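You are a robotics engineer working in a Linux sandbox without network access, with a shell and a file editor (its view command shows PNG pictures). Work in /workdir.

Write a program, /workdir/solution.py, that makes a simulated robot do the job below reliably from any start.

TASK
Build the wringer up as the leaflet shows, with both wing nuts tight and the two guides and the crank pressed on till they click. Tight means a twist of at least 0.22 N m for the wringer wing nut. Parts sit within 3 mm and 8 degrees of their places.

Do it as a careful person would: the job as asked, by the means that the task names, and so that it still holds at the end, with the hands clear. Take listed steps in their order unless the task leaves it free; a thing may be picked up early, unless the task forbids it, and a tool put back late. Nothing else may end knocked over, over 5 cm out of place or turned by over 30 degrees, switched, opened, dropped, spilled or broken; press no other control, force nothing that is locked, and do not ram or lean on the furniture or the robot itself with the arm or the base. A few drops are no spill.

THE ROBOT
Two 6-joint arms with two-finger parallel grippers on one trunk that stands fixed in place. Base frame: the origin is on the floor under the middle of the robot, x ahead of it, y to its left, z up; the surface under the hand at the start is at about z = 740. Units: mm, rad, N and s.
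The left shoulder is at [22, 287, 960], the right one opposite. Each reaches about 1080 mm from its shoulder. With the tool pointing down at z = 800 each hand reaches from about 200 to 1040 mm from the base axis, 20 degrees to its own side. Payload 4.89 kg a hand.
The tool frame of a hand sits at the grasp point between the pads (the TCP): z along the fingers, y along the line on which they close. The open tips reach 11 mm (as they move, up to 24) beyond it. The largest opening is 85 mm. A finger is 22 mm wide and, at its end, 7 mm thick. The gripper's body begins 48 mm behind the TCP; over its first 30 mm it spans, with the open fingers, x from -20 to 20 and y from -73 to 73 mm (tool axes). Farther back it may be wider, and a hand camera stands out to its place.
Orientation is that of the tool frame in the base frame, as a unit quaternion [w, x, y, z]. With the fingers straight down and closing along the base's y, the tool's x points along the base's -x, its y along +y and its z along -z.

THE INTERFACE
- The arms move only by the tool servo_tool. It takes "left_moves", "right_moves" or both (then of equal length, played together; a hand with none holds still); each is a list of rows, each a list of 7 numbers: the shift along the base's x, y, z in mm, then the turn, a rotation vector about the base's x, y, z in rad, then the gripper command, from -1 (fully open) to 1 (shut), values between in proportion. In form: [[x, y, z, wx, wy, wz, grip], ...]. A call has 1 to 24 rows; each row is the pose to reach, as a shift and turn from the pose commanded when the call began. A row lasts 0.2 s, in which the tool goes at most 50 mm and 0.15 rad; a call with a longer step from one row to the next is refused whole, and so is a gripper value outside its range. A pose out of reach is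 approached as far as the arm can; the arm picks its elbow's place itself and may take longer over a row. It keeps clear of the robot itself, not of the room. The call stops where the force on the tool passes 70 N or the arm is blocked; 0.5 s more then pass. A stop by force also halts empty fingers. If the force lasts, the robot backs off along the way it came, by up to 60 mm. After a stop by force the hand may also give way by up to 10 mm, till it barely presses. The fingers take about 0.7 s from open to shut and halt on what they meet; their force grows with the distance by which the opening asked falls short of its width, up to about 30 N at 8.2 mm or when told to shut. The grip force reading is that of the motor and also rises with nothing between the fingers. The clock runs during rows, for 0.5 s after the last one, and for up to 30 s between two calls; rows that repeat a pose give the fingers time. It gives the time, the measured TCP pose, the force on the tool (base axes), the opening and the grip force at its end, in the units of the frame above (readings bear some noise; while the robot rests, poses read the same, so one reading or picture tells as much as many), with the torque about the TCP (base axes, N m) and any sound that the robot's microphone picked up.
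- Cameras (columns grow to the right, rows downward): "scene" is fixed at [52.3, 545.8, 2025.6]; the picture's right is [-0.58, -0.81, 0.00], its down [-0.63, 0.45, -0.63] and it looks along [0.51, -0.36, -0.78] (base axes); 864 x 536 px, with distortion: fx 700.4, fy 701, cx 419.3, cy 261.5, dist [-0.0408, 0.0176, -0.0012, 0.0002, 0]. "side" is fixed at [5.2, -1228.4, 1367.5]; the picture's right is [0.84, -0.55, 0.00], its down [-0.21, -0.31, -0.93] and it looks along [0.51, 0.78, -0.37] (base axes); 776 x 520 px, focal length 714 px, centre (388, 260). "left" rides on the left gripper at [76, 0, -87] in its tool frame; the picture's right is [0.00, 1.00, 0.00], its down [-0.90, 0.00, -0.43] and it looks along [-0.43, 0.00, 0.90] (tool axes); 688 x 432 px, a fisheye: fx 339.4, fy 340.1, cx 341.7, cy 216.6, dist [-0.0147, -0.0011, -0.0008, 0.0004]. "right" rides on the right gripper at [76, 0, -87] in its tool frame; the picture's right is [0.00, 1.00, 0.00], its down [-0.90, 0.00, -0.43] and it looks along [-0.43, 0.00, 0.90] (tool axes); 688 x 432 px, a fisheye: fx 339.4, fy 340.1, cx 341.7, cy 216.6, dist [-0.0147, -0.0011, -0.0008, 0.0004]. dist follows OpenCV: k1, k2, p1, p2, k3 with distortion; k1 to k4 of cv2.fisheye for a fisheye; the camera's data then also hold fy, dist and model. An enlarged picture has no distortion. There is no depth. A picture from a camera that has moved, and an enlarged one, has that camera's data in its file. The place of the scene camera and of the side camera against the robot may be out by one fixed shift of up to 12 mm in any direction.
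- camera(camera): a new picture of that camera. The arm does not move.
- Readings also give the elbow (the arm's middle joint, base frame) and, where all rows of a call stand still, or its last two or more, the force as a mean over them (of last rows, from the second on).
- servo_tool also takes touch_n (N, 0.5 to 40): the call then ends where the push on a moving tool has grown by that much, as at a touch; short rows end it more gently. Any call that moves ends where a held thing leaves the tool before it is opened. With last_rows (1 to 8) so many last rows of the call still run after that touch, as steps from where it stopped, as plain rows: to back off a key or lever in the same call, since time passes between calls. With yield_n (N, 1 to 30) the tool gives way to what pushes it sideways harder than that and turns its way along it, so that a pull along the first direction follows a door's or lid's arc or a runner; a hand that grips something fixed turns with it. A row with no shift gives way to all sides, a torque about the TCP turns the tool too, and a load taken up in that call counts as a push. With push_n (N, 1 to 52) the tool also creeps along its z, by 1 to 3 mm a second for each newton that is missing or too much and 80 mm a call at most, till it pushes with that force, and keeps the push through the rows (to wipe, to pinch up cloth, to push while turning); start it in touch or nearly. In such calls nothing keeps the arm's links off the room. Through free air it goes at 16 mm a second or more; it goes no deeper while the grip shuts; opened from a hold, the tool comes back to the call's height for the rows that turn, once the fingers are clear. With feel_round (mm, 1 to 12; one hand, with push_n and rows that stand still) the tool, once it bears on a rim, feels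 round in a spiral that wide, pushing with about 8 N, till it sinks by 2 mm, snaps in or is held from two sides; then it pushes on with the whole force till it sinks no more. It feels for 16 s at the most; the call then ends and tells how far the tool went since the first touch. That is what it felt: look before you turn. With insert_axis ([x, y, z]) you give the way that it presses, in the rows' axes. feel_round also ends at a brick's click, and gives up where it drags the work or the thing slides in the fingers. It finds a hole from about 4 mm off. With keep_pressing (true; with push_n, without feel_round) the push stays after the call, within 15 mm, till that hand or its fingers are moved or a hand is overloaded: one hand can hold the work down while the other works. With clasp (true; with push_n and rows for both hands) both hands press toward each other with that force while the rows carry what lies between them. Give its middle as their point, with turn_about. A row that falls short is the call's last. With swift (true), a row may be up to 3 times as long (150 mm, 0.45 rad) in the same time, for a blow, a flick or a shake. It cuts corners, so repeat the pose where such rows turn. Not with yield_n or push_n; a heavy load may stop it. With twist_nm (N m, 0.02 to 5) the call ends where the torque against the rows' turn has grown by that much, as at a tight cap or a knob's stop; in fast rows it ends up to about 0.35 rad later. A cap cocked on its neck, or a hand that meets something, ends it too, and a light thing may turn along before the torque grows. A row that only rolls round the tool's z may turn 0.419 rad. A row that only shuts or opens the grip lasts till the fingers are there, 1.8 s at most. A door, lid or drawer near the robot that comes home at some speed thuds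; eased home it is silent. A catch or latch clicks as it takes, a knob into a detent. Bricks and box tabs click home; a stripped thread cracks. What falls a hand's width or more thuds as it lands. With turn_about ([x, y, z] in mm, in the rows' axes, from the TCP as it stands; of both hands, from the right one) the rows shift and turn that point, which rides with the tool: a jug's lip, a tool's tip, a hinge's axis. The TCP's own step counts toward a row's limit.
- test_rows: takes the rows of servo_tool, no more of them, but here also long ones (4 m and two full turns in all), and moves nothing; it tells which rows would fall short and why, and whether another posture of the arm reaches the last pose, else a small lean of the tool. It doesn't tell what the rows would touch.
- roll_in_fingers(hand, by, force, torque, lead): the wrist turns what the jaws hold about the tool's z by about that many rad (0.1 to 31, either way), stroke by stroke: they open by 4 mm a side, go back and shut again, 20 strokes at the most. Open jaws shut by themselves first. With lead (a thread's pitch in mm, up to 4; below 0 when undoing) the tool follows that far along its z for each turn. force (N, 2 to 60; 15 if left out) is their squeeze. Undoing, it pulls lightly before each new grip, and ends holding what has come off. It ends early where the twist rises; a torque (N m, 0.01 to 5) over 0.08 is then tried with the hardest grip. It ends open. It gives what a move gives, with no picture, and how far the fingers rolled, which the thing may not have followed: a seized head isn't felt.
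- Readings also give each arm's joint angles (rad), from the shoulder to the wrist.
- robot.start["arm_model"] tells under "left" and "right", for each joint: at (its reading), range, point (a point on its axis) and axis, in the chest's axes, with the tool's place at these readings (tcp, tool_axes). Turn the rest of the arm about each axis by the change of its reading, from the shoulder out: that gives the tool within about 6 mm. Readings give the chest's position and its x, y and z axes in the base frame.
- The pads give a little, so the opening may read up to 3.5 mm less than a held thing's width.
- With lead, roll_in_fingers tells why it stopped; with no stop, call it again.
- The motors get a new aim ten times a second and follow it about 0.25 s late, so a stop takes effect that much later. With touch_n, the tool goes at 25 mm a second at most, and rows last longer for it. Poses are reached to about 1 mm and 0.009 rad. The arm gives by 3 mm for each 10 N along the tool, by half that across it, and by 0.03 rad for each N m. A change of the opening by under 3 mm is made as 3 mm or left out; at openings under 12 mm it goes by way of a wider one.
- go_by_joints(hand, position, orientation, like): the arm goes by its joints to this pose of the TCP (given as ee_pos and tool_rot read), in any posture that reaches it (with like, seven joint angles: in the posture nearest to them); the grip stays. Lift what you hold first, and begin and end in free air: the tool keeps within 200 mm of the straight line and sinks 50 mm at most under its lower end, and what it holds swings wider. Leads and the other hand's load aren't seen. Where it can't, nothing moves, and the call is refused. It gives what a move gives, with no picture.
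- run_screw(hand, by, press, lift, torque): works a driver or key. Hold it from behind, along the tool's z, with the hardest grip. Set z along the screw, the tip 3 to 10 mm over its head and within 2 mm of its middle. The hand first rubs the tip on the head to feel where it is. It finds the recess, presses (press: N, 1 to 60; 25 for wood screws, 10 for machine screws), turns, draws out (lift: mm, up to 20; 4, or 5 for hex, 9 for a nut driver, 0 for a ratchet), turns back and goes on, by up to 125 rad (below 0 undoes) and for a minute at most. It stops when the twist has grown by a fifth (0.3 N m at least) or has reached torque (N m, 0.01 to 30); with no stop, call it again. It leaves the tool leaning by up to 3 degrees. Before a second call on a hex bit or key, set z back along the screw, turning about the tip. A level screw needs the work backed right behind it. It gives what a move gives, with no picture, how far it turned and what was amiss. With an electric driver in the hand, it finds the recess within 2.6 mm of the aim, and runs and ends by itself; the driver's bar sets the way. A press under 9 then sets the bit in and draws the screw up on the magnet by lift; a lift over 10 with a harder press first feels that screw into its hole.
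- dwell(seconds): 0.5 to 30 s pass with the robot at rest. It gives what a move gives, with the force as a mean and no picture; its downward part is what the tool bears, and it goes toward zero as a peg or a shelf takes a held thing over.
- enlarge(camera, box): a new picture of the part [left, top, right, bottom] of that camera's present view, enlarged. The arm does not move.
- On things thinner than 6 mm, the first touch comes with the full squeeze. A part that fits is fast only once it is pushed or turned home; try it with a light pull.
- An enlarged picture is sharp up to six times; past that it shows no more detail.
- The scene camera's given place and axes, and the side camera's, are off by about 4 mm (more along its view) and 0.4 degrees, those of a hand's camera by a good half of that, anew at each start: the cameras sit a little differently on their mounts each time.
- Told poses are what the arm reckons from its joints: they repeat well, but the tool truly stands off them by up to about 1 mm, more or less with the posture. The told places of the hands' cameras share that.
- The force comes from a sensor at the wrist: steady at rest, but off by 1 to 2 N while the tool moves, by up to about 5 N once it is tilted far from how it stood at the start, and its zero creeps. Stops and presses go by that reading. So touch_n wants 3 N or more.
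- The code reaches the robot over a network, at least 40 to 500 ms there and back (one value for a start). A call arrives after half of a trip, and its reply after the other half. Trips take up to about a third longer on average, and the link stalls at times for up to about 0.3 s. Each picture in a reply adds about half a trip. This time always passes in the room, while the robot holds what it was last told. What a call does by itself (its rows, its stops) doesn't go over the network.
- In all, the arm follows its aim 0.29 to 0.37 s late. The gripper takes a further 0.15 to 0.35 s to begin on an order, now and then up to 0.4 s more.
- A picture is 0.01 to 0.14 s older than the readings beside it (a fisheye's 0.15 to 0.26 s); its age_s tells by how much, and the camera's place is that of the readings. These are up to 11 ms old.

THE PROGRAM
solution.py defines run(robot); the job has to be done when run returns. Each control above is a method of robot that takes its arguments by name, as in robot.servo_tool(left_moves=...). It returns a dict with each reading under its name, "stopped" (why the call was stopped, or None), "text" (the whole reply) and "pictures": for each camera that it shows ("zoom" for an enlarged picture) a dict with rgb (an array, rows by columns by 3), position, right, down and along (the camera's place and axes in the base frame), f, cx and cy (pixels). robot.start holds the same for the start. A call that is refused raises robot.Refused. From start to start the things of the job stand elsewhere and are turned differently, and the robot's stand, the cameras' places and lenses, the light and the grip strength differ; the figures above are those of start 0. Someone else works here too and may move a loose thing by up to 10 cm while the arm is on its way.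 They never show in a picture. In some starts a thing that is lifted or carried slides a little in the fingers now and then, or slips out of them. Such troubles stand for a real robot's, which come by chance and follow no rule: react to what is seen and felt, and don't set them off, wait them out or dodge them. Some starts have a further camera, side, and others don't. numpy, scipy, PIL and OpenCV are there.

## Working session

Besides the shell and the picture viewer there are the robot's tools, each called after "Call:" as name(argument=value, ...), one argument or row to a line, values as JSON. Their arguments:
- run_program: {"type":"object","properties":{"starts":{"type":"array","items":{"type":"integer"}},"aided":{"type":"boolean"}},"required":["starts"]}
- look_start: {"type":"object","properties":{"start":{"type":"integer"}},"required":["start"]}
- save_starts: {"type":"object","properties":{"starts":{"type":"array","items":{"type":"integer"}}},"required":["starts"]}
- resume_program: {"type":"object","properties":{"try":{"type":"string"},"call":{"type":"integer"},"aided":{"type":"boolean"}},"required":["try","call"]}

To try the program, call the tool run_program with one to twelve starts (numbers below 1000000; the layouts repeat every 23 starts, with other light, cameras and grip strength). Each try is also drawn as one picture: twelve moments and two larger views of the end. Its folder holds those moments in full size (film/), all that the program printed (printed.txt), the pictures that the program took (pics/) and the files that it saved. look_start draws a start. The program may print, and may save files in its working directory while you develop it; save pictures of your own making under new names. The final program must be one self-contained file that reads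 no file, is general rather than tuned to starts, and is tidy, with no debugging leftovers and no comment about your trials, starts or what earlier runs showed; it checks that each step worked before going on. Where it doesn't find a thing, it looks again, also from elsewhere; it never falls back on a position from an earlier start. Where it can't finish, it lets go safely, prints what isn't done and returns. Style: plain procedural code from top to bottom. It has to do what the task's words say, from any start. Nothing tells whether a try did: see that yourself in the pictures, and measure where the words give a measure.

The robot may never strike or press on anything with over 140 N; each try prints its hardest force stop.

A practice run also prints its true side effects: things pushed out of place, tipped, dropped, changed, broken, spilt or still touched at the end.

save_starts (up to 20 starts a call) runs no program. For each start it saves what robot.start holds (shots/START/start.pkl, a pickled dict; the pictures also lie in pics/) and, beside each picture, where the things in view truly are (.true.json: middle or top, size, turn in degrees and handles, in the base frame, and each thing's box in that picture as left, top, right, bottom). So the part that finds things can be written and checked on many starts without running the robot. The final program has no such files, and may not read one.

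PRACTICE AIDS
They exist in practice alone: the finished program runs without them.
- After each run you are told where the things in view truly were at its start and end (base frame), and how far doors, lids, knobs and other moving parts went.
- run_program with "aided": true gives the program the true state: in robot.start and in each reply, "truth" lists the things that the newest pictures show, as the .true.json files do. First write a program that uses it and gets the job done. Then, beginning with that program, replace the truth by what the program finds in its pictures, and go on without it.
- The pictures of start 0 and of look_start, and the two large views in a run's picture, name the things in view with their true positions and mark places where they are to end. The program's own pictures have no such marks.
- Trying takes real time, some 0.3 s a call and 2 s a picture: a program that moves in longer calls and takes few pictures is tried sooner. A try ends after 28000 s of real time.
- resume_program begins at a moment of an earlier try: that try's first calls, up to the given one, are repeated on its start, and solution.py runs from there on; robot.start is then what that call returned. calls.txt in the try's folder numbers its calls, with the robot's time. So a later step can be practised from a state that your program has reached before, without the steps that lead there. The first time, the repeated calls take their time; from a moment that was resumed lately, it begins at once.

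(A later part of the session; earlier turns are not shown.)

```bash
cd /workdir/dev; cat src/01_head.py src/02_shapes.py src/03_reach.py
```

```text
"""Builds the hand wringer in the order of its leaflet.

The hand cameras find every part by matching its shape to the pictures. A part is picked up,
put down and taken anew until it lies well in a hand that reaches its place, and is then
fitted by sight and by touch. Lengths are in mm; a pose is a 4 x 4 matrix.
"""
import re
from functools import lru_cache
from itertools import product
from types import SimpleNamespace as Record

import cv2
import numpy as np
from numpy.linalg import inv, norm
from scipy.spatial import ConvexHull
from scipy.spatial.transform import Rotation


# ---------------------------------------------------------------- poses

def pose(axes, origin=(0, 0, 0)):
    T = np.eye(4)
    T[:3, :3], T[:3, 3] = axes, origin
    return T


def shift(x=0, y=0, z=0):
    return pose(np.eye(3), (x, y, z))


def turn(axis, degrees):
    i, j = {"x": (1, 2), "y": (2, 0), "z": (0, 1)}[axis]
    T = np.eye(4)
    T[i, i] = T[j, j] = np.cos(np.radians(degrees))
    T[j, i] = np.sin(np.radians(degrees))
    T[i, j] = -T[j, i]
    return T


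def motion(v):
    """The pose for a shift v[:3] and a rotation vector v[3:]."""
    return pose(cv2.Rodrigues(np.array(v[3:6], float))[0], v[:3])


def nudged(T, v):
    """T shifted, and turned about its own origin, along the outer axes."""
    return pose(motion(v)[:3, :3] @ T[:3, :3], T[:3, 3] + v[:3])


def between(A, B):
    """The nudge that takes A to B."""
    return np.r_[B[:3, 3] - A[:3, 3], Rotation.from_matrix(B[:3, :3] @ A[:3, :3].T).as_rotvec()]


def remoteness(A, B):
    """How far two poses are apart, for points some 100 mm from their origins."""
    return norm(between(A, B) * (1, 1, 1, 100, 100, 100))


def apply(T, points):
    return np.asarray(points, float) @ T[:3, :3].T + T[:3, 3]


def across(v, axis):
    """The part of a vector that lies across the axis."""
    return v - axis * (v @ axis)


def unit(v):
    return v / (norm(v, axis=-1, keepdims=True) + 1e-12)


# ---------------------------------------------------------------- shapes

TABLE, GREEN, WOOD, BROWN, BLACK, BRASS, STEEL, RED, CREAM, SHINY = range(10)
SIDES = (1, -1)

# The frame's axes: origin on the table between the uprights, x away from the feed board,
# y along the rollers and away from the crank.
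BASE_TOP, SLOT_FLOOR, POST_TOP, STUD_TOP = 12, 81, 203.5, 225.5
UPRIGHT_Y, STUD_X = 119, 23
PIN_X, PIN_Y, PIN_FOOT, PIN_TOP = -56, 85, 98.7, 123
AXLE_Z, AXLE_END = 95, 160


def box(x0, x1, y0, y1, z0, z1, bevel=0):
    lo, hi = np.minimum([x0, y0, z0], [x1, y1, z1]), np.maximum([x0, y0, z0], [x1, y1, z1])
    signs = np.array(list(product(SIDES, repeat=3)))
    return np.vstack([(lo + hi) / 2 + signs * ((hi - lo) / 2 - bevel * (1 - e)) for e in np.eye(3)])


def lathe(profile, x=0, y=0):
    """A round body along z, from pairs of radius and height."""
    a = np.arange(28) * 2 * np.pi / 28
    return np.vstack([np.c_[x + r * np.cos(a), y + r * np.sin(a), z + 0 * a] for r, z in profile])


def shape(*bodies):
    """A shape of convex bodies (colour, corners), with points strewn along their edges."""
    corners = np.vstack([points for _, points in bodies])
    lo, hi = corners.min(0), corners.max(0)
    spacing = np.clip(norm(hi - lo) / 70, 1, 3)
    planes, hulls, rows = [], [], []
    for k, (colour, points) in enumerate(bodies):
        hull = ConvexHull(points)
        planes.append(np.unique(hull.equations.round(5), axis=0))
        hulls.append(points[hull.vertices])
        for i, neighbours in enumerate(hull.neighbors):
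            for j in neighbours[neighbours > i]:
                n1, n2 = hull.equations[[i, j], :3]
                if n1 @ n2 < 0.99999 and colour != SHINY:
                    a, b = points[np.intersect1d(hull.simplices[i], hull.simplices[j])]
                    count = max(1, int(norm(b - a) / spacing))
                    rows += [np.r_[a + (b - a) * (m + 0.5) / count, unit(b - a), n1, n2, colour, k]
                             for m in range(count)]
    rows = np.array(rows)
    for k, p in enumerate(planes):
        rows = rows[(rows[:, 13] == k) | ((rows[:, :3] @ p[:, :3].T + p[:, 3]).max(1) > 0.05)]
    grid = lo + (hi - lo) * np.array(list(product(np.linspace(0.05, 0.95, 10), repeat=3)))
    within = np.array([(grid @ p[:, :3].T + p[:, 3]).max(1) < -0.5 for p in planes])
    sparse = rows[np.unique(rows[:, :3] // (3 * spacing), axis=0, return_index=True)[1], :3]
    return Record(planes=planes, hulls=hulls, colours=[colour for colour, _ in bodies],
                  bounds=[(hull.min(0), hull.max(0)) for hull in hulls], balls=np.c_[sparse, np.zeros(len(sparse))],
                  corners=np.vstack(hulls), extent=(lo, hi), middle=(lo + hi) / 2, radius=norm(hi - lo) / 2,
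                  points=rows[:, :3], along=rows[:, 3:6], face1=rows[:, 6:9], face2=rows[:, 9:12],
                  colour=rows[:, 12].astype(int), inner=[grid[mask] for mask in within])


def frame_shape():
    bodies = [(GREEN, box(-74.8, 59.4, -144.5, 144.5, 0, BASE_TOP, 2.55))]
    for s in SIDES:
        y0, y1 = s * UPRIGHT_Y - 10.9, s * UPRIGHT_Y + 10.9
        foot = np.vstack([box(-47.7, 47.7, y0, y1, 11, 11), box(-31, 31, y0, y1, SLOT_FLOOR, SLOT_FLOOR)])
        bodies += [(GREEN, box(k * 15.15, k * 30.85, y0, y1, SLOT_FLOOR - 1, POST_TOP, 0.5)) for k in SIDES]
        bodies += [
            (GREEN, foot),
            (GREEN, lathe([(8, BASE_TOP), (8, PIN_FOOT)], PIN_X, s * PIN_Y)),
            (STEEL, lathe([(4, PIN_FOOT), (4, PIN_TOP - 1), (3, PIN_TOP)], PIN_X, s * PIN_Y)),
            (STEEL, lathe([(3, POST_TOP), (3, STUD_TOP - 1), (2, STUD_TOP)], -s * STUD_X, s * UPRIGHT_Y))]
    return shape(*bodies)


def flanges(colour, height):
    return [(colour, box(k * 11.8, k * 15.68, s * 14.2, s * 21.33, 0, height)) for k in SIDES for s in SIDES]


def roller_shape(colour, end):
    return shape((colour, lathe([(19, -102), (20, -101), (20, 101), (19, 102)])),
                 (STEEL, lathe([(5, -133), (6, -132), (6, -102)])),
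                 (STEEL, lathe([(6, 102), (6, end - 1), (5, end)])))


def wing(side):
    outline = [(7, 2.5), (11.6, 3.6), (16.8, 10.4), (16.8, 15.4), (13.8, 18.8), (10.6, 17.8), (6.5, 9.7)]
    return BRASS, np.array([[side * x, y, z] for x, z in outline for y in (-1.6, 1.6)])


def trough_corners():
    outline = [(89.8, 22.2), (89.1, 24.7), (87.3, 26.5), (84.8, 27.2)]
    return np.array([[k * x, s * y, z] for x, y in outline for k in SIDES for s in SIDES for z in (0, 23.8)])


SHAPES = {
    "frame": frame_shape(),
    "trough": shape((STEEL, trough_corners())),
    "axle block": shape((BROWN, box(-15.68, 15.68, -14.2, 14.2, 0, 7)), *flanges(BROWN, 57),
                        *[(BROWN, box(-15.68, 15.68, s * 7, s * 14.2, 7, 57)) for s in SIDES]),
    "cream roller": roller_shape(CREAM, AXLE_END),
    "red roller": roller_shape(RED, 133),
    "pressure block": shape((WOOD, box(-15.68, 15.68, -14.2, 14.2, 0, 29.4)), *flanges(WOOD, 29.4),
                            (SHINY, lathe([(5, 29.4), (5, 39), (3.5, 41.1)]))),
    "spring": shape((BLACK, lathe([(8.45, 0.6), (9.45, 1.8), (9.45, 30.5), (8.45, 31.7)]))),
    "yoke": shape((GREEN, box(-107.2, 107.2, -14.4, 14.4, 0, 12, 0.5)),
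                  *[(GREEN, box(s * 107.2, s * 130.9, -33.9, 33.9, 0, 12, 0.5)) for s in SIDES]),
    "wing nut": shape((BRASS, lathe([(7.8, 0), (7.3, 9.5)])), wing(1), wing(-1)),
    "wings": shape((BRASS, lathe([(11.6, 3.6), (16.8, 10.4), (16.8, 15.4), (13.8, 18.8)]))),
    "feed board": shape((WOOD, box(-103, 103, -21, 21, 0, 12, 0.5))),
    "guide": shape((BLACK, lathe([(10.8, 0), (10.8, 13.1), (8.25, 20)])),
                   (BLACK, lathe([(8.25, 20), (8.05, 25)])),
                   (BLACK, lathe([(8.05, 25), (9.45, 30), (9.75, 31.8), (8.5, 32.8)]))),
    "crank": shape((GREEN, lathe([(11.85, 0), (11.85, 24), (10.4, 26)])),
                   (GREEN, box(0, 72.2, -6.85, 6.85, 17.45, 24.8)),
                   (BROWN, lathe([(5.5, 24.8), (8.8, 32), (12.2, 68.2), (8.4, 78.9), (6.4, 79.9)], 64.9))),
    "leaflet": shape((STEEL, apply(turn("y", 30), box(0, 3, -211, 211, 0, 301)))),
    "rack": shape((WOOD, box(-61, 61, -139, 139, 0, 4)),
                  *[(WOOD, box(x - 6.6, x + 6.6, s * 107, s * 122, 4, 36)) for x in (-50.4, -23.6, 23.6, 50.4) for s in SIDES]),
    "pad": shape((BLACK, np.array([[s * x, y, z] for s in SIDES for y in (0.05, 6.7) for x, z in
                                   [(11, -38), (11, -5.3), (10.65, -3.5), (9.6, -1.95), (8.1, -0.9), (6.25, -0.55)]]))),
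    "finger": shape((BLACK, np.vstack([box(-7.5, 7.5, 7, 11.5, -30, -4), box(-9, 9, 7, 15, -50, -38)])),
                    (BLACK, np.vstack([box(-20, 20, 1, 32, -55, -40), box(-20, 20, -12, 40, -75, -75)]))),
    "palm": shape((BLACK, box(-22, 22, -40, 40, -90, -62))),
}


def thing(kind, T, views=()):
    """A thing at a pose. One that leans or lies on another keeps the pictures that show it so."""
    return Record(kind=kind, pose=T, views=list(views), sure=True, fitted=False, judged=False)


def middle(item):
    return apply(item.pose, SHAPES[item.kind].middle)


def apart(kind, A, B):
    """How far the corners of a part at A lie from those at B, at the most."""
    return norm(apply(A, SHAPES[kind].corners) - apply(B, SHAPES[kind].corners), axis=1).max()


def tip(opening):
    """How far the finger tips reach beyond the TCP."""
    return np.sqrt(57.5 ** 2 - (opening / 2 - 5.7) ** 2) - 33


def finger_poses(opening):
    return [turn("z", a) @ shift(0, opening / 2, tip(opening)) for a in (0, 180)]


def rests(kind, *ways):
    """The ways in which a thing lies on the table: (pose, yaws that look different, how unlikely)."""
    form, found = SHAPES[kind], []
    for T, span, doubt in ways:
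        x, y, _ = apply(T, form.middle)
        T = shift(-x, -y, T[2, 3] - apply(T, form.corners)[:, 2].min()) @ T
        found.append((T, np.arange(-span / 2, span / 2, 4 if form.radius > 80 else 10), doubt))
    return found


UPRIGHT, ON_SIDE, HANDLE_UP = np.eye(4), turn("x", 90), turn("y", 16.1)
RESTS = {kind: rests(kind, *ways) for kind, ways in {
    "frame": [(UPRIGHT, 96, 0)],
    "leaflet": [(UPRIGHT, 96, 0)],
    "trough": [(UPRIGHT, 180, 0)],
    "axle block": [(UPRIGHT, 180, 0), (ON_SIDE, 360, 0.05), (turn("y", 90), 360, 0.05), (turn("x", 180), 180, 0.08)],
    "cream roller": [(ON_SIDE, 360, 0.01), (shift(z=6) @ ON_SIDE, 360, 0)],
    "red roller": [(ON_SIDE, 180, 0.01), (shift(z=6) @ ON_SIDE, 180, 0)],
    "pressure block": [(UPRIGHT, 180, 0), (ON_SIDE, 360, 0.05), (turn("y", 90), 360, 0.05),
                       (turn("x", 146.7), 360, 0.08), (turn("y", 136), 360, 0.08)],
    "spring": [(UPRIGHT, 1, 0), (ON_SIDE, 180, 0.05)],
    "yoke": [(UPRIGHT, 180, 0)],
    "wing nut": [(UPRIGHT, 180, 0), (ON_SIDE, 360, 0.03), *[(ON_SIDE @ turn("z", s * 19), 360, 0.06) for s in SIDES],
                 (turn("x", 121), 360, 0.06), (turn("x", 180), 180, 0.1)],
    "feed board": [(UPRIGHT, 180, 0)],
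    "guide": [(UPRIGHT, 1, 0), (turn("x", 93.5), 360, 0), (turn("x", 180), 1, 0.05)],
    "crank": [(turn("y", 1.7) @ turn("x", s * 85.7), 360, 0) for s in SIDES] + [(HANDLE_UP, 360, 0.01)],
}.items()}
ON_TABLE, LEANING = (8, 8, 0.02, 0.0003, 0.0003, 0.2), (8, 8, 3, 0.2, 0.2, 0.2)

world = Record()


# ---------------------------------------------------------------- reach and room

DOWN = turn("y", 180)
UPPER_ARM, FOREARM, WRIST_ASIDE, WRIST_AHEAD, TOOL_LENGTH = 425, 392, 134, 100, 242
STRETCH, FOREARM_RADIUS, WRIST_RADIUS = 813, 64, 42
OVER_ALL = 270


def posture(arm, T):
    """Heading, the wrist's distance and height, and the tool's pitch, sway and roll, for one pose or many."""
    x, y, z, p = np.moveaxis(T[..., :3, :], (-1, -2), (0, 1))
    wx, wy, wz = ((p - TOOL_LENGTH * z).T - arm.base).T
    heading = np.arctan2(wy, wx) + arm.side * np.arcsin(WRIST_ASIDE / np.hypot(wx, wy).clip(WRIST_ASIDE))
    c, s = np.cos(heading), np.sin(heading)
    pitch = np.arctan2(c * z[0] + s * z[1], -z[2])
    sway = np.arcsin((c * z[1] - s * z[0]).clip(-1, 1))
    roll = np.arctan2(s * x[0] - c * x[1], c * y[1] - s * y[0])
    out, up = c * wx + s * wy - WRIST_AHEAD * np.cos(pitch), wz - WRIST_AHEAD * np.sin(pitch)
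    return np.stack([np.degrees(heading), out, up, *np.degrees([pitch, sway, roll])], axis=-1)


def tool_at(arm, q):
    heading, out, up, pitch, sway, roll = q
    return (shift(*arm.base) @ turn("z", heading) @ shift(out, -arm.side * WRIST_ASIDE, up) @ turn("y", -pitch)
            @ shift(WRIST_AHEAD) @ turn("x", sway) @ shift(z=-TOOL_LENGTH) @ turn("z", roll) @ DOWN)


def strain(arm, T):
    """How awkward tool poses are for the arm; infinite where it can't take them."""
    _, out, up, pitch, sway, roll = np.moveaxis(posture(arm, T), -1, 0)
    spare = STRETCH - np.hypot(out, up)
    possible = (spare > -0.01) & (out > 220) & (abs(pitch - 8) < 62) & (abs(sway) < 56) & (abs(roll) < 168)
    cost = (1 - spare / 15).clip(0) + ((abs(roll) - 150) / 20).clip(0) + (sway / 90) ** 2 + (roll / 400) ** 2
    return np.where(possible, cost, np.inf)


def rod(a, b, radius):
    """A row of balls (x, y, z, radius) from a to b."""
    a, b = np.array([(*a, radius), (*b, radius)])
    count = int(norm(b - a) / min(max(0.8 * radius, 4), 20)) + 1
    return a + (b - a) * np.arange(count + 1)[:, None] / count


@lru_cache(maxsize=None)
def hand_balls(opening):
    w, end = opening / 2, tip(opening)
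    swing = np.radians(33) - np.arcsin((w - 5.7) / 57.5)
    inner, outer = (w + 7.5, end - 44.5), (w + 25.5, end - 51)
    knuckle = (30.6 + 31.7 * np.cos(swing), -83.6 + 31.7 * np.sin(swing))
    links = [((10.5,), (w + 0.5, end - 0.5), (w + 7, end - 0.5), 0.5),
             ((2.4, 7.3), (w + 3.75, end - 3.75), (w + 3.75, end - 36), 3.75),
             ((3,), (w + 5.5, end - 12), (w + 9, end - 36), 5),
             ((7.5,), inner, outer, 6.5), ((4.5, 13.5), inner, (13.2, -77.5), 6.5),
             ((7,), outer, knuckle, 7), ((6,), knuckle, (30.6, -83.6), 8),
             ((3, 8.5), (1, -50.5), (40, -50.5), 2.5), ((5,), (2, -58), (36, -58), 6),
             ((9,), (4, -73), (26, -77), 10), ((16,), (6, -94), (22, -94), 16)]
    quarter = np.vstack([rod((x, *a), (x, *b), radius) for xs, a, b, radius in links for x in xs])
    return np.vstack([quarter * (i, j, 1, 1) for i in SIDES for j in SIDES] + [
        rod((0, 0, -118), (0, 0, -TOOL_LENGTH - 32), 42), rod((78, 0, -102), (78, 0, -112), 20),
        rod((40, 0, -120), (70, 0, -120), 15)] + [rod((x, -20, z), (x, 20, z), 7) for x in (-37, -48) for z in (-85, -98, -111)])


def placed_balls(T, balls):
    return np.hstack([apply(T, balls[:, :3]), balls[:, 3:]])


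def arm_balls(arm, T, opening, load=None):
    """Balls that fill the forearm, the wrist, the hand and its load."""
    heading, out, up, pitch, _, _ = posture(arm, T)
    span = np.hypot(out, up)
    rise = np.arctan2(up, out) + np.arccos(min(1, (span ** 2 + UPPER_ARM ** 2 - FOREARM ** 2) / (2 * span * UPPER_ARM)))
    bend = np.array([out, -arm.side * WRIST_ASIDE, up])
    ahead = turn("y", -pitch)[:3, 0]
    elbow = (UPPER_ARM * np.cos(rise), -5 * arm.side, UPPER_ARM * np.sin(rise))
    links = np.vstack([rod(elbow, (out + 8, -5 * arm.side, up), FOREARM_RADIUS), rod((out, 0, up), bend, WRIST_RADIUS),
                       rod(bend - 25 * ahead, bend + WRIST_AHEAD * ahead, WRIST_RADIUS)])
    balls = [placed_balls(shift(*arm.base) @ turn("z", heading), links), placed_balls(T, hand_balls(round(opening)))]
    return np.vstack(balls + ([placed_balls(T @ load.grip, SHAPES[load.kind].balls)] if load else []))


def box_distance(points, lo, hi):
    distance = np.sqrt(((points - points.clip(lo[:, None], hi[:, None])) ** 2).sum(0))
    return np.where(distance > 0, distance, -np.inf)


def gaps(balls, things, enough=30):
    """The room between each ball and the nearest of the things."""
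    room = np.full(len(balls), float(enough))
    low, high = (balls[:, :3] - balls[:, 3:]).min(0), (balls[:, :3] + balls[:, 3:]).max(0)
    for item in things:
        form, centre = SHAPES[item.kind], middle(item)
        if norm(centre - centre.clip(low, high)) > form.radius + enough:
            continue
        points = item.pose[:3, :3].T @ (balls[:, :3] - item.pose[:3, 3]).T
        near = np.flatnonzero(box_distance(points, *form.extent) - balls[:, 3] < room)
        points, radii = points[:, near], balls[near, 3]
        for planes, bounds in zip(form.planes, form.bounds) if len(near) else ():
            rough = box_distance(points, *bounds) - radii
            i = np.flatnonzero(rough < room[near])
            if len(i):
                exact = (planes[:, :3] @ points[:, i] + planes[:, 3:]).max(0) - radii[i]
                room[near[i]] = np.minimum(room[near[i]], np.maximum(rough[i], exact))
    return room


def raised(arm, T, level, load=None):
    """T lifted till hand and load are that high over the table, and drawn in as far as reach and wall ask."""
    balls = arm_balls(arm, T, 20, load)
    q = posture(arm, T)
    q[2] += max(0, world.table_z + level - (balls[:, 2] - balls[:, 3]).min())
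    q[1] -= max(0, (balls[:, 0] + balls[:, 3]).max() - world.table[1, 0])
    q[1] = min(q[1], np.sqrt(STRETCH ** 2 - q[2] ** 2))
    return tool_at(arm, q)


def way_up(arm, T, level, load=None):
    """Poses from T up to that level."""
    q, top = posture(arm, T), posture(arm, raised(arm, T, level, load))
    way = [np.r_[q[0], min(q[1], np.sqrt(STRETCH ** 2 - up ** 2)), up, q[3:]] for up in np.arange(q[2] + 20, top[2] - 5, 20)]
    return [T] + [tool_at(arm, step) for step in way + [top]]


def room_along(arm, way, opening, things, load=None):
    return gaps(np.vstack([arm_balls(arm, T, opening, load) for T in way]), things).min()
```

```bash
cd /workdir/dev; cat src/05_moves.py src/06_survey.py
```

```text
# ---------------------------------------------------------------- moves

class Setback(Exception):
    """A step did not work out; the part has to be looked for and tried anew."""


def note(reply):
    """Takes over the readings of a reply."""
    for arm in world.arms:
        if arm.name + "_ee_pos" in reply:
            w, x, y, z = reply[arm.name + "_tool_rot"]
            arm.tool = pose(Rotation.from_quat([x, y, z, w]).as_matrix(), reply[arm.name + "_ee_pos"])
            arm.opening = reply[arm.name + "_opening"]
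            arm.force = np.array(reply[arm.name + "_ft_force"])
            arm.torque = np.array(reply[arm.name + "_ft_torque"])
    for sound in re.findall(r"snap|click|pop", "".join(re.findall(r"heard:.*", reply["text"]))):
        world.clicked = sound != "pop"
    return reply


def play(arm, poses, bearing=False, **options):
    """Plays poses as rows, and keeps track of the pose that is commanded.

    The tool only stands near that pose, and is held off it while it bears on something.
    """
    rows = [[*map(float, between(arm.aim, T)), arm.jaws] for T in poses]
    reply = note(world.robot.servo_tool(**{arm.name + "_moves": rows}, **options))
    if "row's line" in (reply["stopped"] or ""):
        passed = [nudged(A, between(A, B) * share) for A, B in zip([arm.aim] + poses, poses)
                  for share in np.linspace(0, 1, 200 // len(poses))]
        arm.aim = min(passed, key=lambda T: remoteness(T, arm.tool))
    elif reply["stopped"] or "push_n" in options:
        arm.aim = arm.tool
    else:
        trust = 0 if bearing else 0.15 if remoteness(poses[-1], arm.tool) < 2.2 else 1
        arm.aim = nudged(poses[-1], trust * between(poses[-1], arm.tool))
    if arm.load and (arm.opening < max(2, arm.load.shut - 9) or "left the tool" in reply["text"]):
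        kind, arm.load, world.last_seen = arm.load.kind, None, arm.tool[:3, 3]
        raise Setback(f"the {kind} slipped out of the fingers")
    return reply


def follow(arm, way, pace=1.0, **options):
    """Moves the tool through these poses till something stops it. Gives the last reply."""
    steps = [arm.aim]
    for T in way:
        last, gap = steps[-1], between(steps[-1], T)
        count = int(max(norm(gap[:3]) / 46, norm(gap[3:]) / 0.135) / pace) + 1
        steps += [nudged(last, gap * (k + 1) / count) for k in range(count)]
    reply = play(arm, steps[1:23], **options)
    if "left the tool" in reply["text"]:
        return follow(arm, steps[np.argmin([remoteness(T, arm.tool) for T in steps[:23]]):], pace, **options)
    return follow(arm, steps[23:], pace, **options) if steps[23:] and not reply["stopped"] else reply


def set_jaws(arm, opening):
    arm.jaws = float(np.clip(1 - opening / 42.5, -1, 1))
    return play(arm, [arm.aim], True)


def rise(arm, level, pace=0.5):
    return follow(arm, way_up(arm, arm.tool, level, arm.load)[1:], pace)


def route(arm, goal):
    """The lowest way to the goal that keeps clear of all that is known."""
    for level in (20, 70, 150, OVER_ALL) if world.surveyed else (OVER_ALL,):
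        up, down = (way_up(arm, T, level, arm.load) for T in (arm.tool, goal))
        a, b = posture(arm, up[-1]), posture(arm, down[-1])
        count = int(norm((b - a) / (2.5, 40, 40, 7, 7, 7))) + 2
        over = [raised(arm, tool_at(arm, q), level, arm.load) for q in np.linspace(a, b, count)]
        if room_along(arm, over, arm.opening if arm.load else 70, world.things, arm.load) > 25:
            break
    return up[1:-1] + over + down[-2::-1]


def travel(arm, goal, opening=None):
    """Goes to the goal through free air, with the other arm out of the way, and sets the jaws up there."""
    for other in world.arms:
        if other is not arm:
            park(other)
    arm.parked = False
    way = route(arm, goal)
    if opening is not None and abs(opening - arm.opening) > 1.5:
        top = int(np.argmax([T[2, 3] for T in way])) + 1
        follow(arm, way[:top])
        set_jaws(arm, opening)
        way = way[top - 1:]
    if stopped := follow(arm, way, 0.7 if arm.load else 1)["stopped"]:
        raise Setback(stopped)


def park(arm):
    if not arm.parked:
        follow(arm, route(arm, tool_at(arm, (arm.side * 45, 350, 420, 0, 0, 0))))
        arm.parked = True


# ---------------------------------------------------------------- finding things

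COUNTS = {"trough": 1, "axle block": 2, "cream roller": 1, "red roller": 1, "pressure block": 2, "spring": 2,
          "yoke": 1, "wing nut": 2, "feed board": 1, "guide": 2, "crank": 1}

LOOK_ALIKE = ["spring", "guide"]

# A colour, what a patch of it may be, and the least and the largest area of such a patch.
CLUES = [(RED, ["red roller"], 1500, 2e4), (CREAM, ["cream roller", "trough"], 1500, 3e4),
         (GREEN, ["yoke"], 1500, 2e4), (GREEN, ["crank"], 300, 4000),
         (WOOD, ["feed board"], 1500, 2e4), (WOOD, ["pressure block"], 300, 5000), (BROWN, ["axle block"], 400, 7000),
         (BRASS, ["wing nut"], 60, 1200), (BLACK, LOOK_ALIKE, 120, 2000), (STEEL, ["trough"], 1500, 3e4)]


def snap(arm, item=None, margin=12):
    """A picture from the hand's camera: a wide one, or one enlarged round a thing."""
    centre, half = np.array([arm.lens.size[0] / 2, 0]), 0.45 * arm.lens.size[1]
    if item:
        points = apply(item.pose, SHAPES[item.kind].corners)[:, None] + margin * np.vstack([np.eye(3), -np.eye(3)])
        seen = apply(inv(arm.tool @ arm.mount), points.reshape(-1, 3))
        angle = np.arctan2(norm(seen[:, :2], axis=1), seen[:, 2])
        uv = (arm.lens.centre + arm.lens.f * angle[:, None] * unit(seen[:, :2])).clip(0, arm.lens.size)
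        centre, half = (uv.min(0) + uv.max(0)) / 2, np.clip(np.ptp(uv, axis=0).max() / 2, 50, arm.lens.size[1] / 2)
    centre = centre.clip(half, arm.lens.size - half)
    reply = note(world.robot.enlarge(camera=arm.name, box=[int(v) for v in (*(centre - half), *(centre + half))]))
    return picture(arm, reply["pictures"]["zoom"])


def carried(arm):
    return thing(arm.load.kind, arm.tool @ arm.load.grip)


def besides(item=None):
    """All things but this one, with what the hands carry."""
    return [other for other in world.things if other is not item] + [carried(arm) for arm in world.arms if arm.load]


def forget(item):
    world.things = [other for other in world.things if other is not item]
    world.last_seen = middle(item)


def loose(kind=None):
    return [item for item in world.things if item.kind in HOLDS and not item.fitted and kind in (None, item.kind)]


def lacks(kind):
    return sum(item.kind == kind for item in besides()) < COUNTS[kind]


def missing():
    return [kind for kind in HOLDS if lacks(kind)]


def lookouts(height=560):
    """Arms with poses from which their cameras see the whole depth of the table."""
    return [(arm, raised(arm, shift(635, arm.side * y, world.table_z + height) @ turn("y", -12) @ DOWN, 0))
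            for arm in world.arms for y in (140, 480, 820)]


def frame_views(arm):
    """Poses from which the hand's camera sees the frame from different sides."""
    aim = apply(world.frame.pose, (0, 0, 90))
    heading = np.degrees(np.arctan2(*(aim - arm.base)[1::-1]))
    return [raised(arm, shift(*aim) @ turn("z", heading) @ turn("y", -pitch) @ turn("x", sway) @ turn("z", roll)
                   @ DOWN @ shift(25, 0, -285), OVER_ALL)
            for pitch, sway, roll in ((50, 0, -135), (15, -25, -80), (0, 0, 0), (15, 25, 80), (50, 0, 135))]


def find_table(views):
    """The corners of the table top."""
    grid = np.dstack([*np.mgrid[300:1500:5, -1400:1400:5], np.full((240, 560), world.table_z)])
    plain = np.zeros(grid.shape[:2], np.uint8)
    for pic in views:
        like = likeness(pic.tint, TABLE).astype(np.float32) * ~blind_mask(pic, [])
        plain |= cv2.remap(like, pixels(pic, grid).astype(np.float32), None, cv2.INTER_LINEAR) > 0.5
    _, labels, stats, _ = cv2.connectedComponentsWithStats(cv2.morphologyEx(plain, cv2.MORPH_OPEN, np.ones((7, 7))))
    top = grid[(labels > 0) & (stats[labels, cv2.CC_STAT_AREA] > 1000)][:, :2]
    return np.percentile(top, (0.2, 99.8), axis=0)


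def find_large(kind, colour, views):
    """The best match for a large thing in the wide views."""
    found = [recognise(pic, [kind], uv, SHAPES[kind].radius, world.things)
             for pic in views for _, uv in patches(pic, colour, blind_mask(pic, world.things), 12000)[:2]]
    score, item = best_of(*found)
    return item if score > 0.4 else None


def calibrate(frame, views):
    """How a hand camera truly sits, and the frame's pose, from views of the frame."""
    sightings = [(pic, "frame", lambda x, pic=pic, k=12 + 6 * k:
                  inv(pic.told @ motion(x[:6] + x[k:k + 6])) @ frame.pose @ motion(x[6:12]),
                  hand_things(pic.tool, pic.opening)) for k, pic in enumerate(views)]
    spread = [3] * 3 + [0.004] * 3 + [10, 10, 0.1, 0.0005, 0.0005, 0.05] + ([0.3] * 3 + [0.0005] * 3) * len(views)
    x, agree = adjust(sightings, spread, (8, 5, 4, 3, 2, 1, 0.6, 0.4))
    return motion(x[:6]), frame.pose @ motion(x[6:12]), agree


def measure(arm, item, least_score=0.48):
    """Measures a loose thing anew, and forgets it if it is no longer there or turns out to be another."""
    kind, pic, others = item.kind, snap(arm, item, 20), besides(item)
    if colour_match(pic, item, others)[0] < 0.25:
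        return
    views = item.views[-2:] + [pic]
    T, agree = refine(views, item, others, LEANING if item.views else ON_TABLE, (6, 4, 3, 2, 1.2, 0.7, 0.5))
    found = thing(kind, T, views if item.views else ())
    trust = 0.08 * (apart(kind, T, item.pose) < 3) if item.sure and kind != "wing nut" else -0.15
    score = (agree + colour_match(pic, found, others)[1]) / 2 + trust
    if score < 0.8:
        kinds = LOOK_ALIKE if kind in LOOK_ALIKE else [kind]
        score, found = best_of((score, found), recognise(pic, kinds, pixels(pic, middle(item)), 25, others))
    if score < least_score or found.kind != kind:
        forget(item)
        if score > 0.75 and lacks(found.kind):
            world.things.append(found)
        raise Setback(f"the {kind} is not where it was")
    T = found.pose if kind != "cream roller" or long_end_right(pic, found) else found.pose @ DOWN
    T = min(T @ SYMMETRIES[kind], key=lambda S: apart(kind, S, item.pose))
    if len(SYMMETRIES[kind]) > 2:
        T = T @ turn("z", np.degrees(between(UPRIGHT, inv(T) @ item.pose)[5]))
    item.pose, item.views = T, found.views


def explained(pic, colour):
    """The mask of the pixels where known things may show this colour. Parts may lie on the frame's base."""
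    known = [item for item in besides() if item is not world.frame or colour in (GREEN, BLACK, STEEL, CREAM)]
    return blind_mask(pic, [item for item in known if item.kind != "rack" or colour in (WOOD, BROWN, BRASS)])


def add_rack():
    """Notes the rack, which stands under the two rollers."""
    rollers = loose("red roller") + loose("cream roller")
    if len(rollers) == 2 and not any(item.kind == "rack" for item in world.things):
        (x0, y0), (x1, y1) = (roller.pose[:2, 3] for roller in rollers)
        yaw = np.degrees(np.arctan2(y1 - y0, x1 - x0))
        world.things.append(thing("rack", shift((x0 + x1) / 2, (y0 + y1) / 2, world.table_z) @ turn("z", yaw)))


def look_around(arm, least_score=0.66):
    """Forgets loose things that are gone from the camera's view, and adds missing ones that are in it."""
    pic = snap(arm)
    for item in loose():
        share, match = colour_match(pic, item, besides(item))
        if share > 0.6 and match < 0.35:
            forget(item)
    for colour, kinds, least, most in CLUES:
        for area, uv in patches(pic, colour, explained(pic, colour), least)[:8] if any(map(lacks, kinds)) else ():
            if area > most or not any(map(lacks, kinds)) or covered(pic, loose())[int(uv[1]), int(uv[0])]:
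                continue
            spot, radius = on_level(pic, uv, world.table_z + 12)[0], SHAPES[kinds[0]].radius
            close = snap(arm, thing("wing nut", shift(*spot)), 1.4 * radius)
            score, item = recognise(close, kinds, pixels(close, spot), max(15, 0.7 * radius), besides())
            if score > least_score and lacks(item.kind) and over_table(middle(item)):
                item.sure = score > 0.87
                world.things.append(item)
                add_rack()
                if item.kind == "cream roller" and not long_end_right(snap(arm, item, 35), item):
                    item.pose = item.pose @ DOWN


def make_sure(item, least_score):
    """Takes a closer look at a thing that was not clearly seen."""
    arm = min(world.arms, key=lambda arm: norm(middle(item) - arm.base))
    heading = np.degrees(np.arctan2(*(middle(item) - arm.base)[1::-1]))
    view = shift(*middle(item)) @ turn("z", heading) @ turn("y", -22) @ DOWN @ shift(z=-170)
    low = raised(arm, view, 150)
    travel(arm, low if room_along(arm, way_up(arm, low, OVER_ALL), 85, world.things) > 25 else raised(arm, view, OVER_ALL), 85)
    try:
        measure(arm, item, least_score)
        item.sure = True
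    except Setback as setback:
        print(setback)


def search(least_score=0.66):
    """Looks for what is missing, first where a thing was last seen and then from elsewhere."""
    views = [(arm, T) for arm, T in lookouts() if world.table[0, 1] - 100 < T[1, 3] < world.table[1, 1] + 100]
    views.sort(key=lambda view: abs(view[1][1, 3] - world.last_seen[1]))
    for arm, T in views + [(arm, T) for arm in world.arms for T in frame_views(arm)]:
        travel(arm, T, 85)
        look_around(arm, least_score)
        for item in loose():
            if not item.sure:
                make_sure(item, least_score)
        if not missing():
            break
    world.unfound = missing()


def find_frame(height):
    """Finds the table, the frame and the leaflet from that height, and how the hand cameras truly sit."""
    world.things, views = [], []
    for arm, T in lookouts(height):
        travel(arm, T)
        views.append(snap(arm))
    world.table = find_table(views)
    world.frame = find_large("frame", GREEN, views)
    if not world.frame:
        raise Setback("the frame is not in sight")
    world.things.append(world.frame)
    world.things += filter(None, [find_large("leaflet", STEEL, views)])
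    for arm in world.arms[::-1]:
        views = []
        for T in frame_views(arm):
            travel(arm, T)
            views.append(snap(arm, world.frame))
        arm.camera_error, arm.frame, agree = calibrate(world.frame, views)
        if agree < 0.4:
            raise Setback("the frame is not clearly seen")
        world.frame.pose = arm.frame
    world.frame.pose = nudged(world.arms[0].frame, between(world.arms[0].frame, world.arms[1].frame) / 2)


def survey():
    """Finds the frame and the parts. Tells whether the work can begin."""
    for height in (560, 490, 620):
        try:
            find_frame(height)
            world.last_seen = apply(world.frame.pose, (0, 400, 0))
            search()
            world.surveyed = True
            break
        except Setback as setback:
            print(setback)
    return world.surveyed
```

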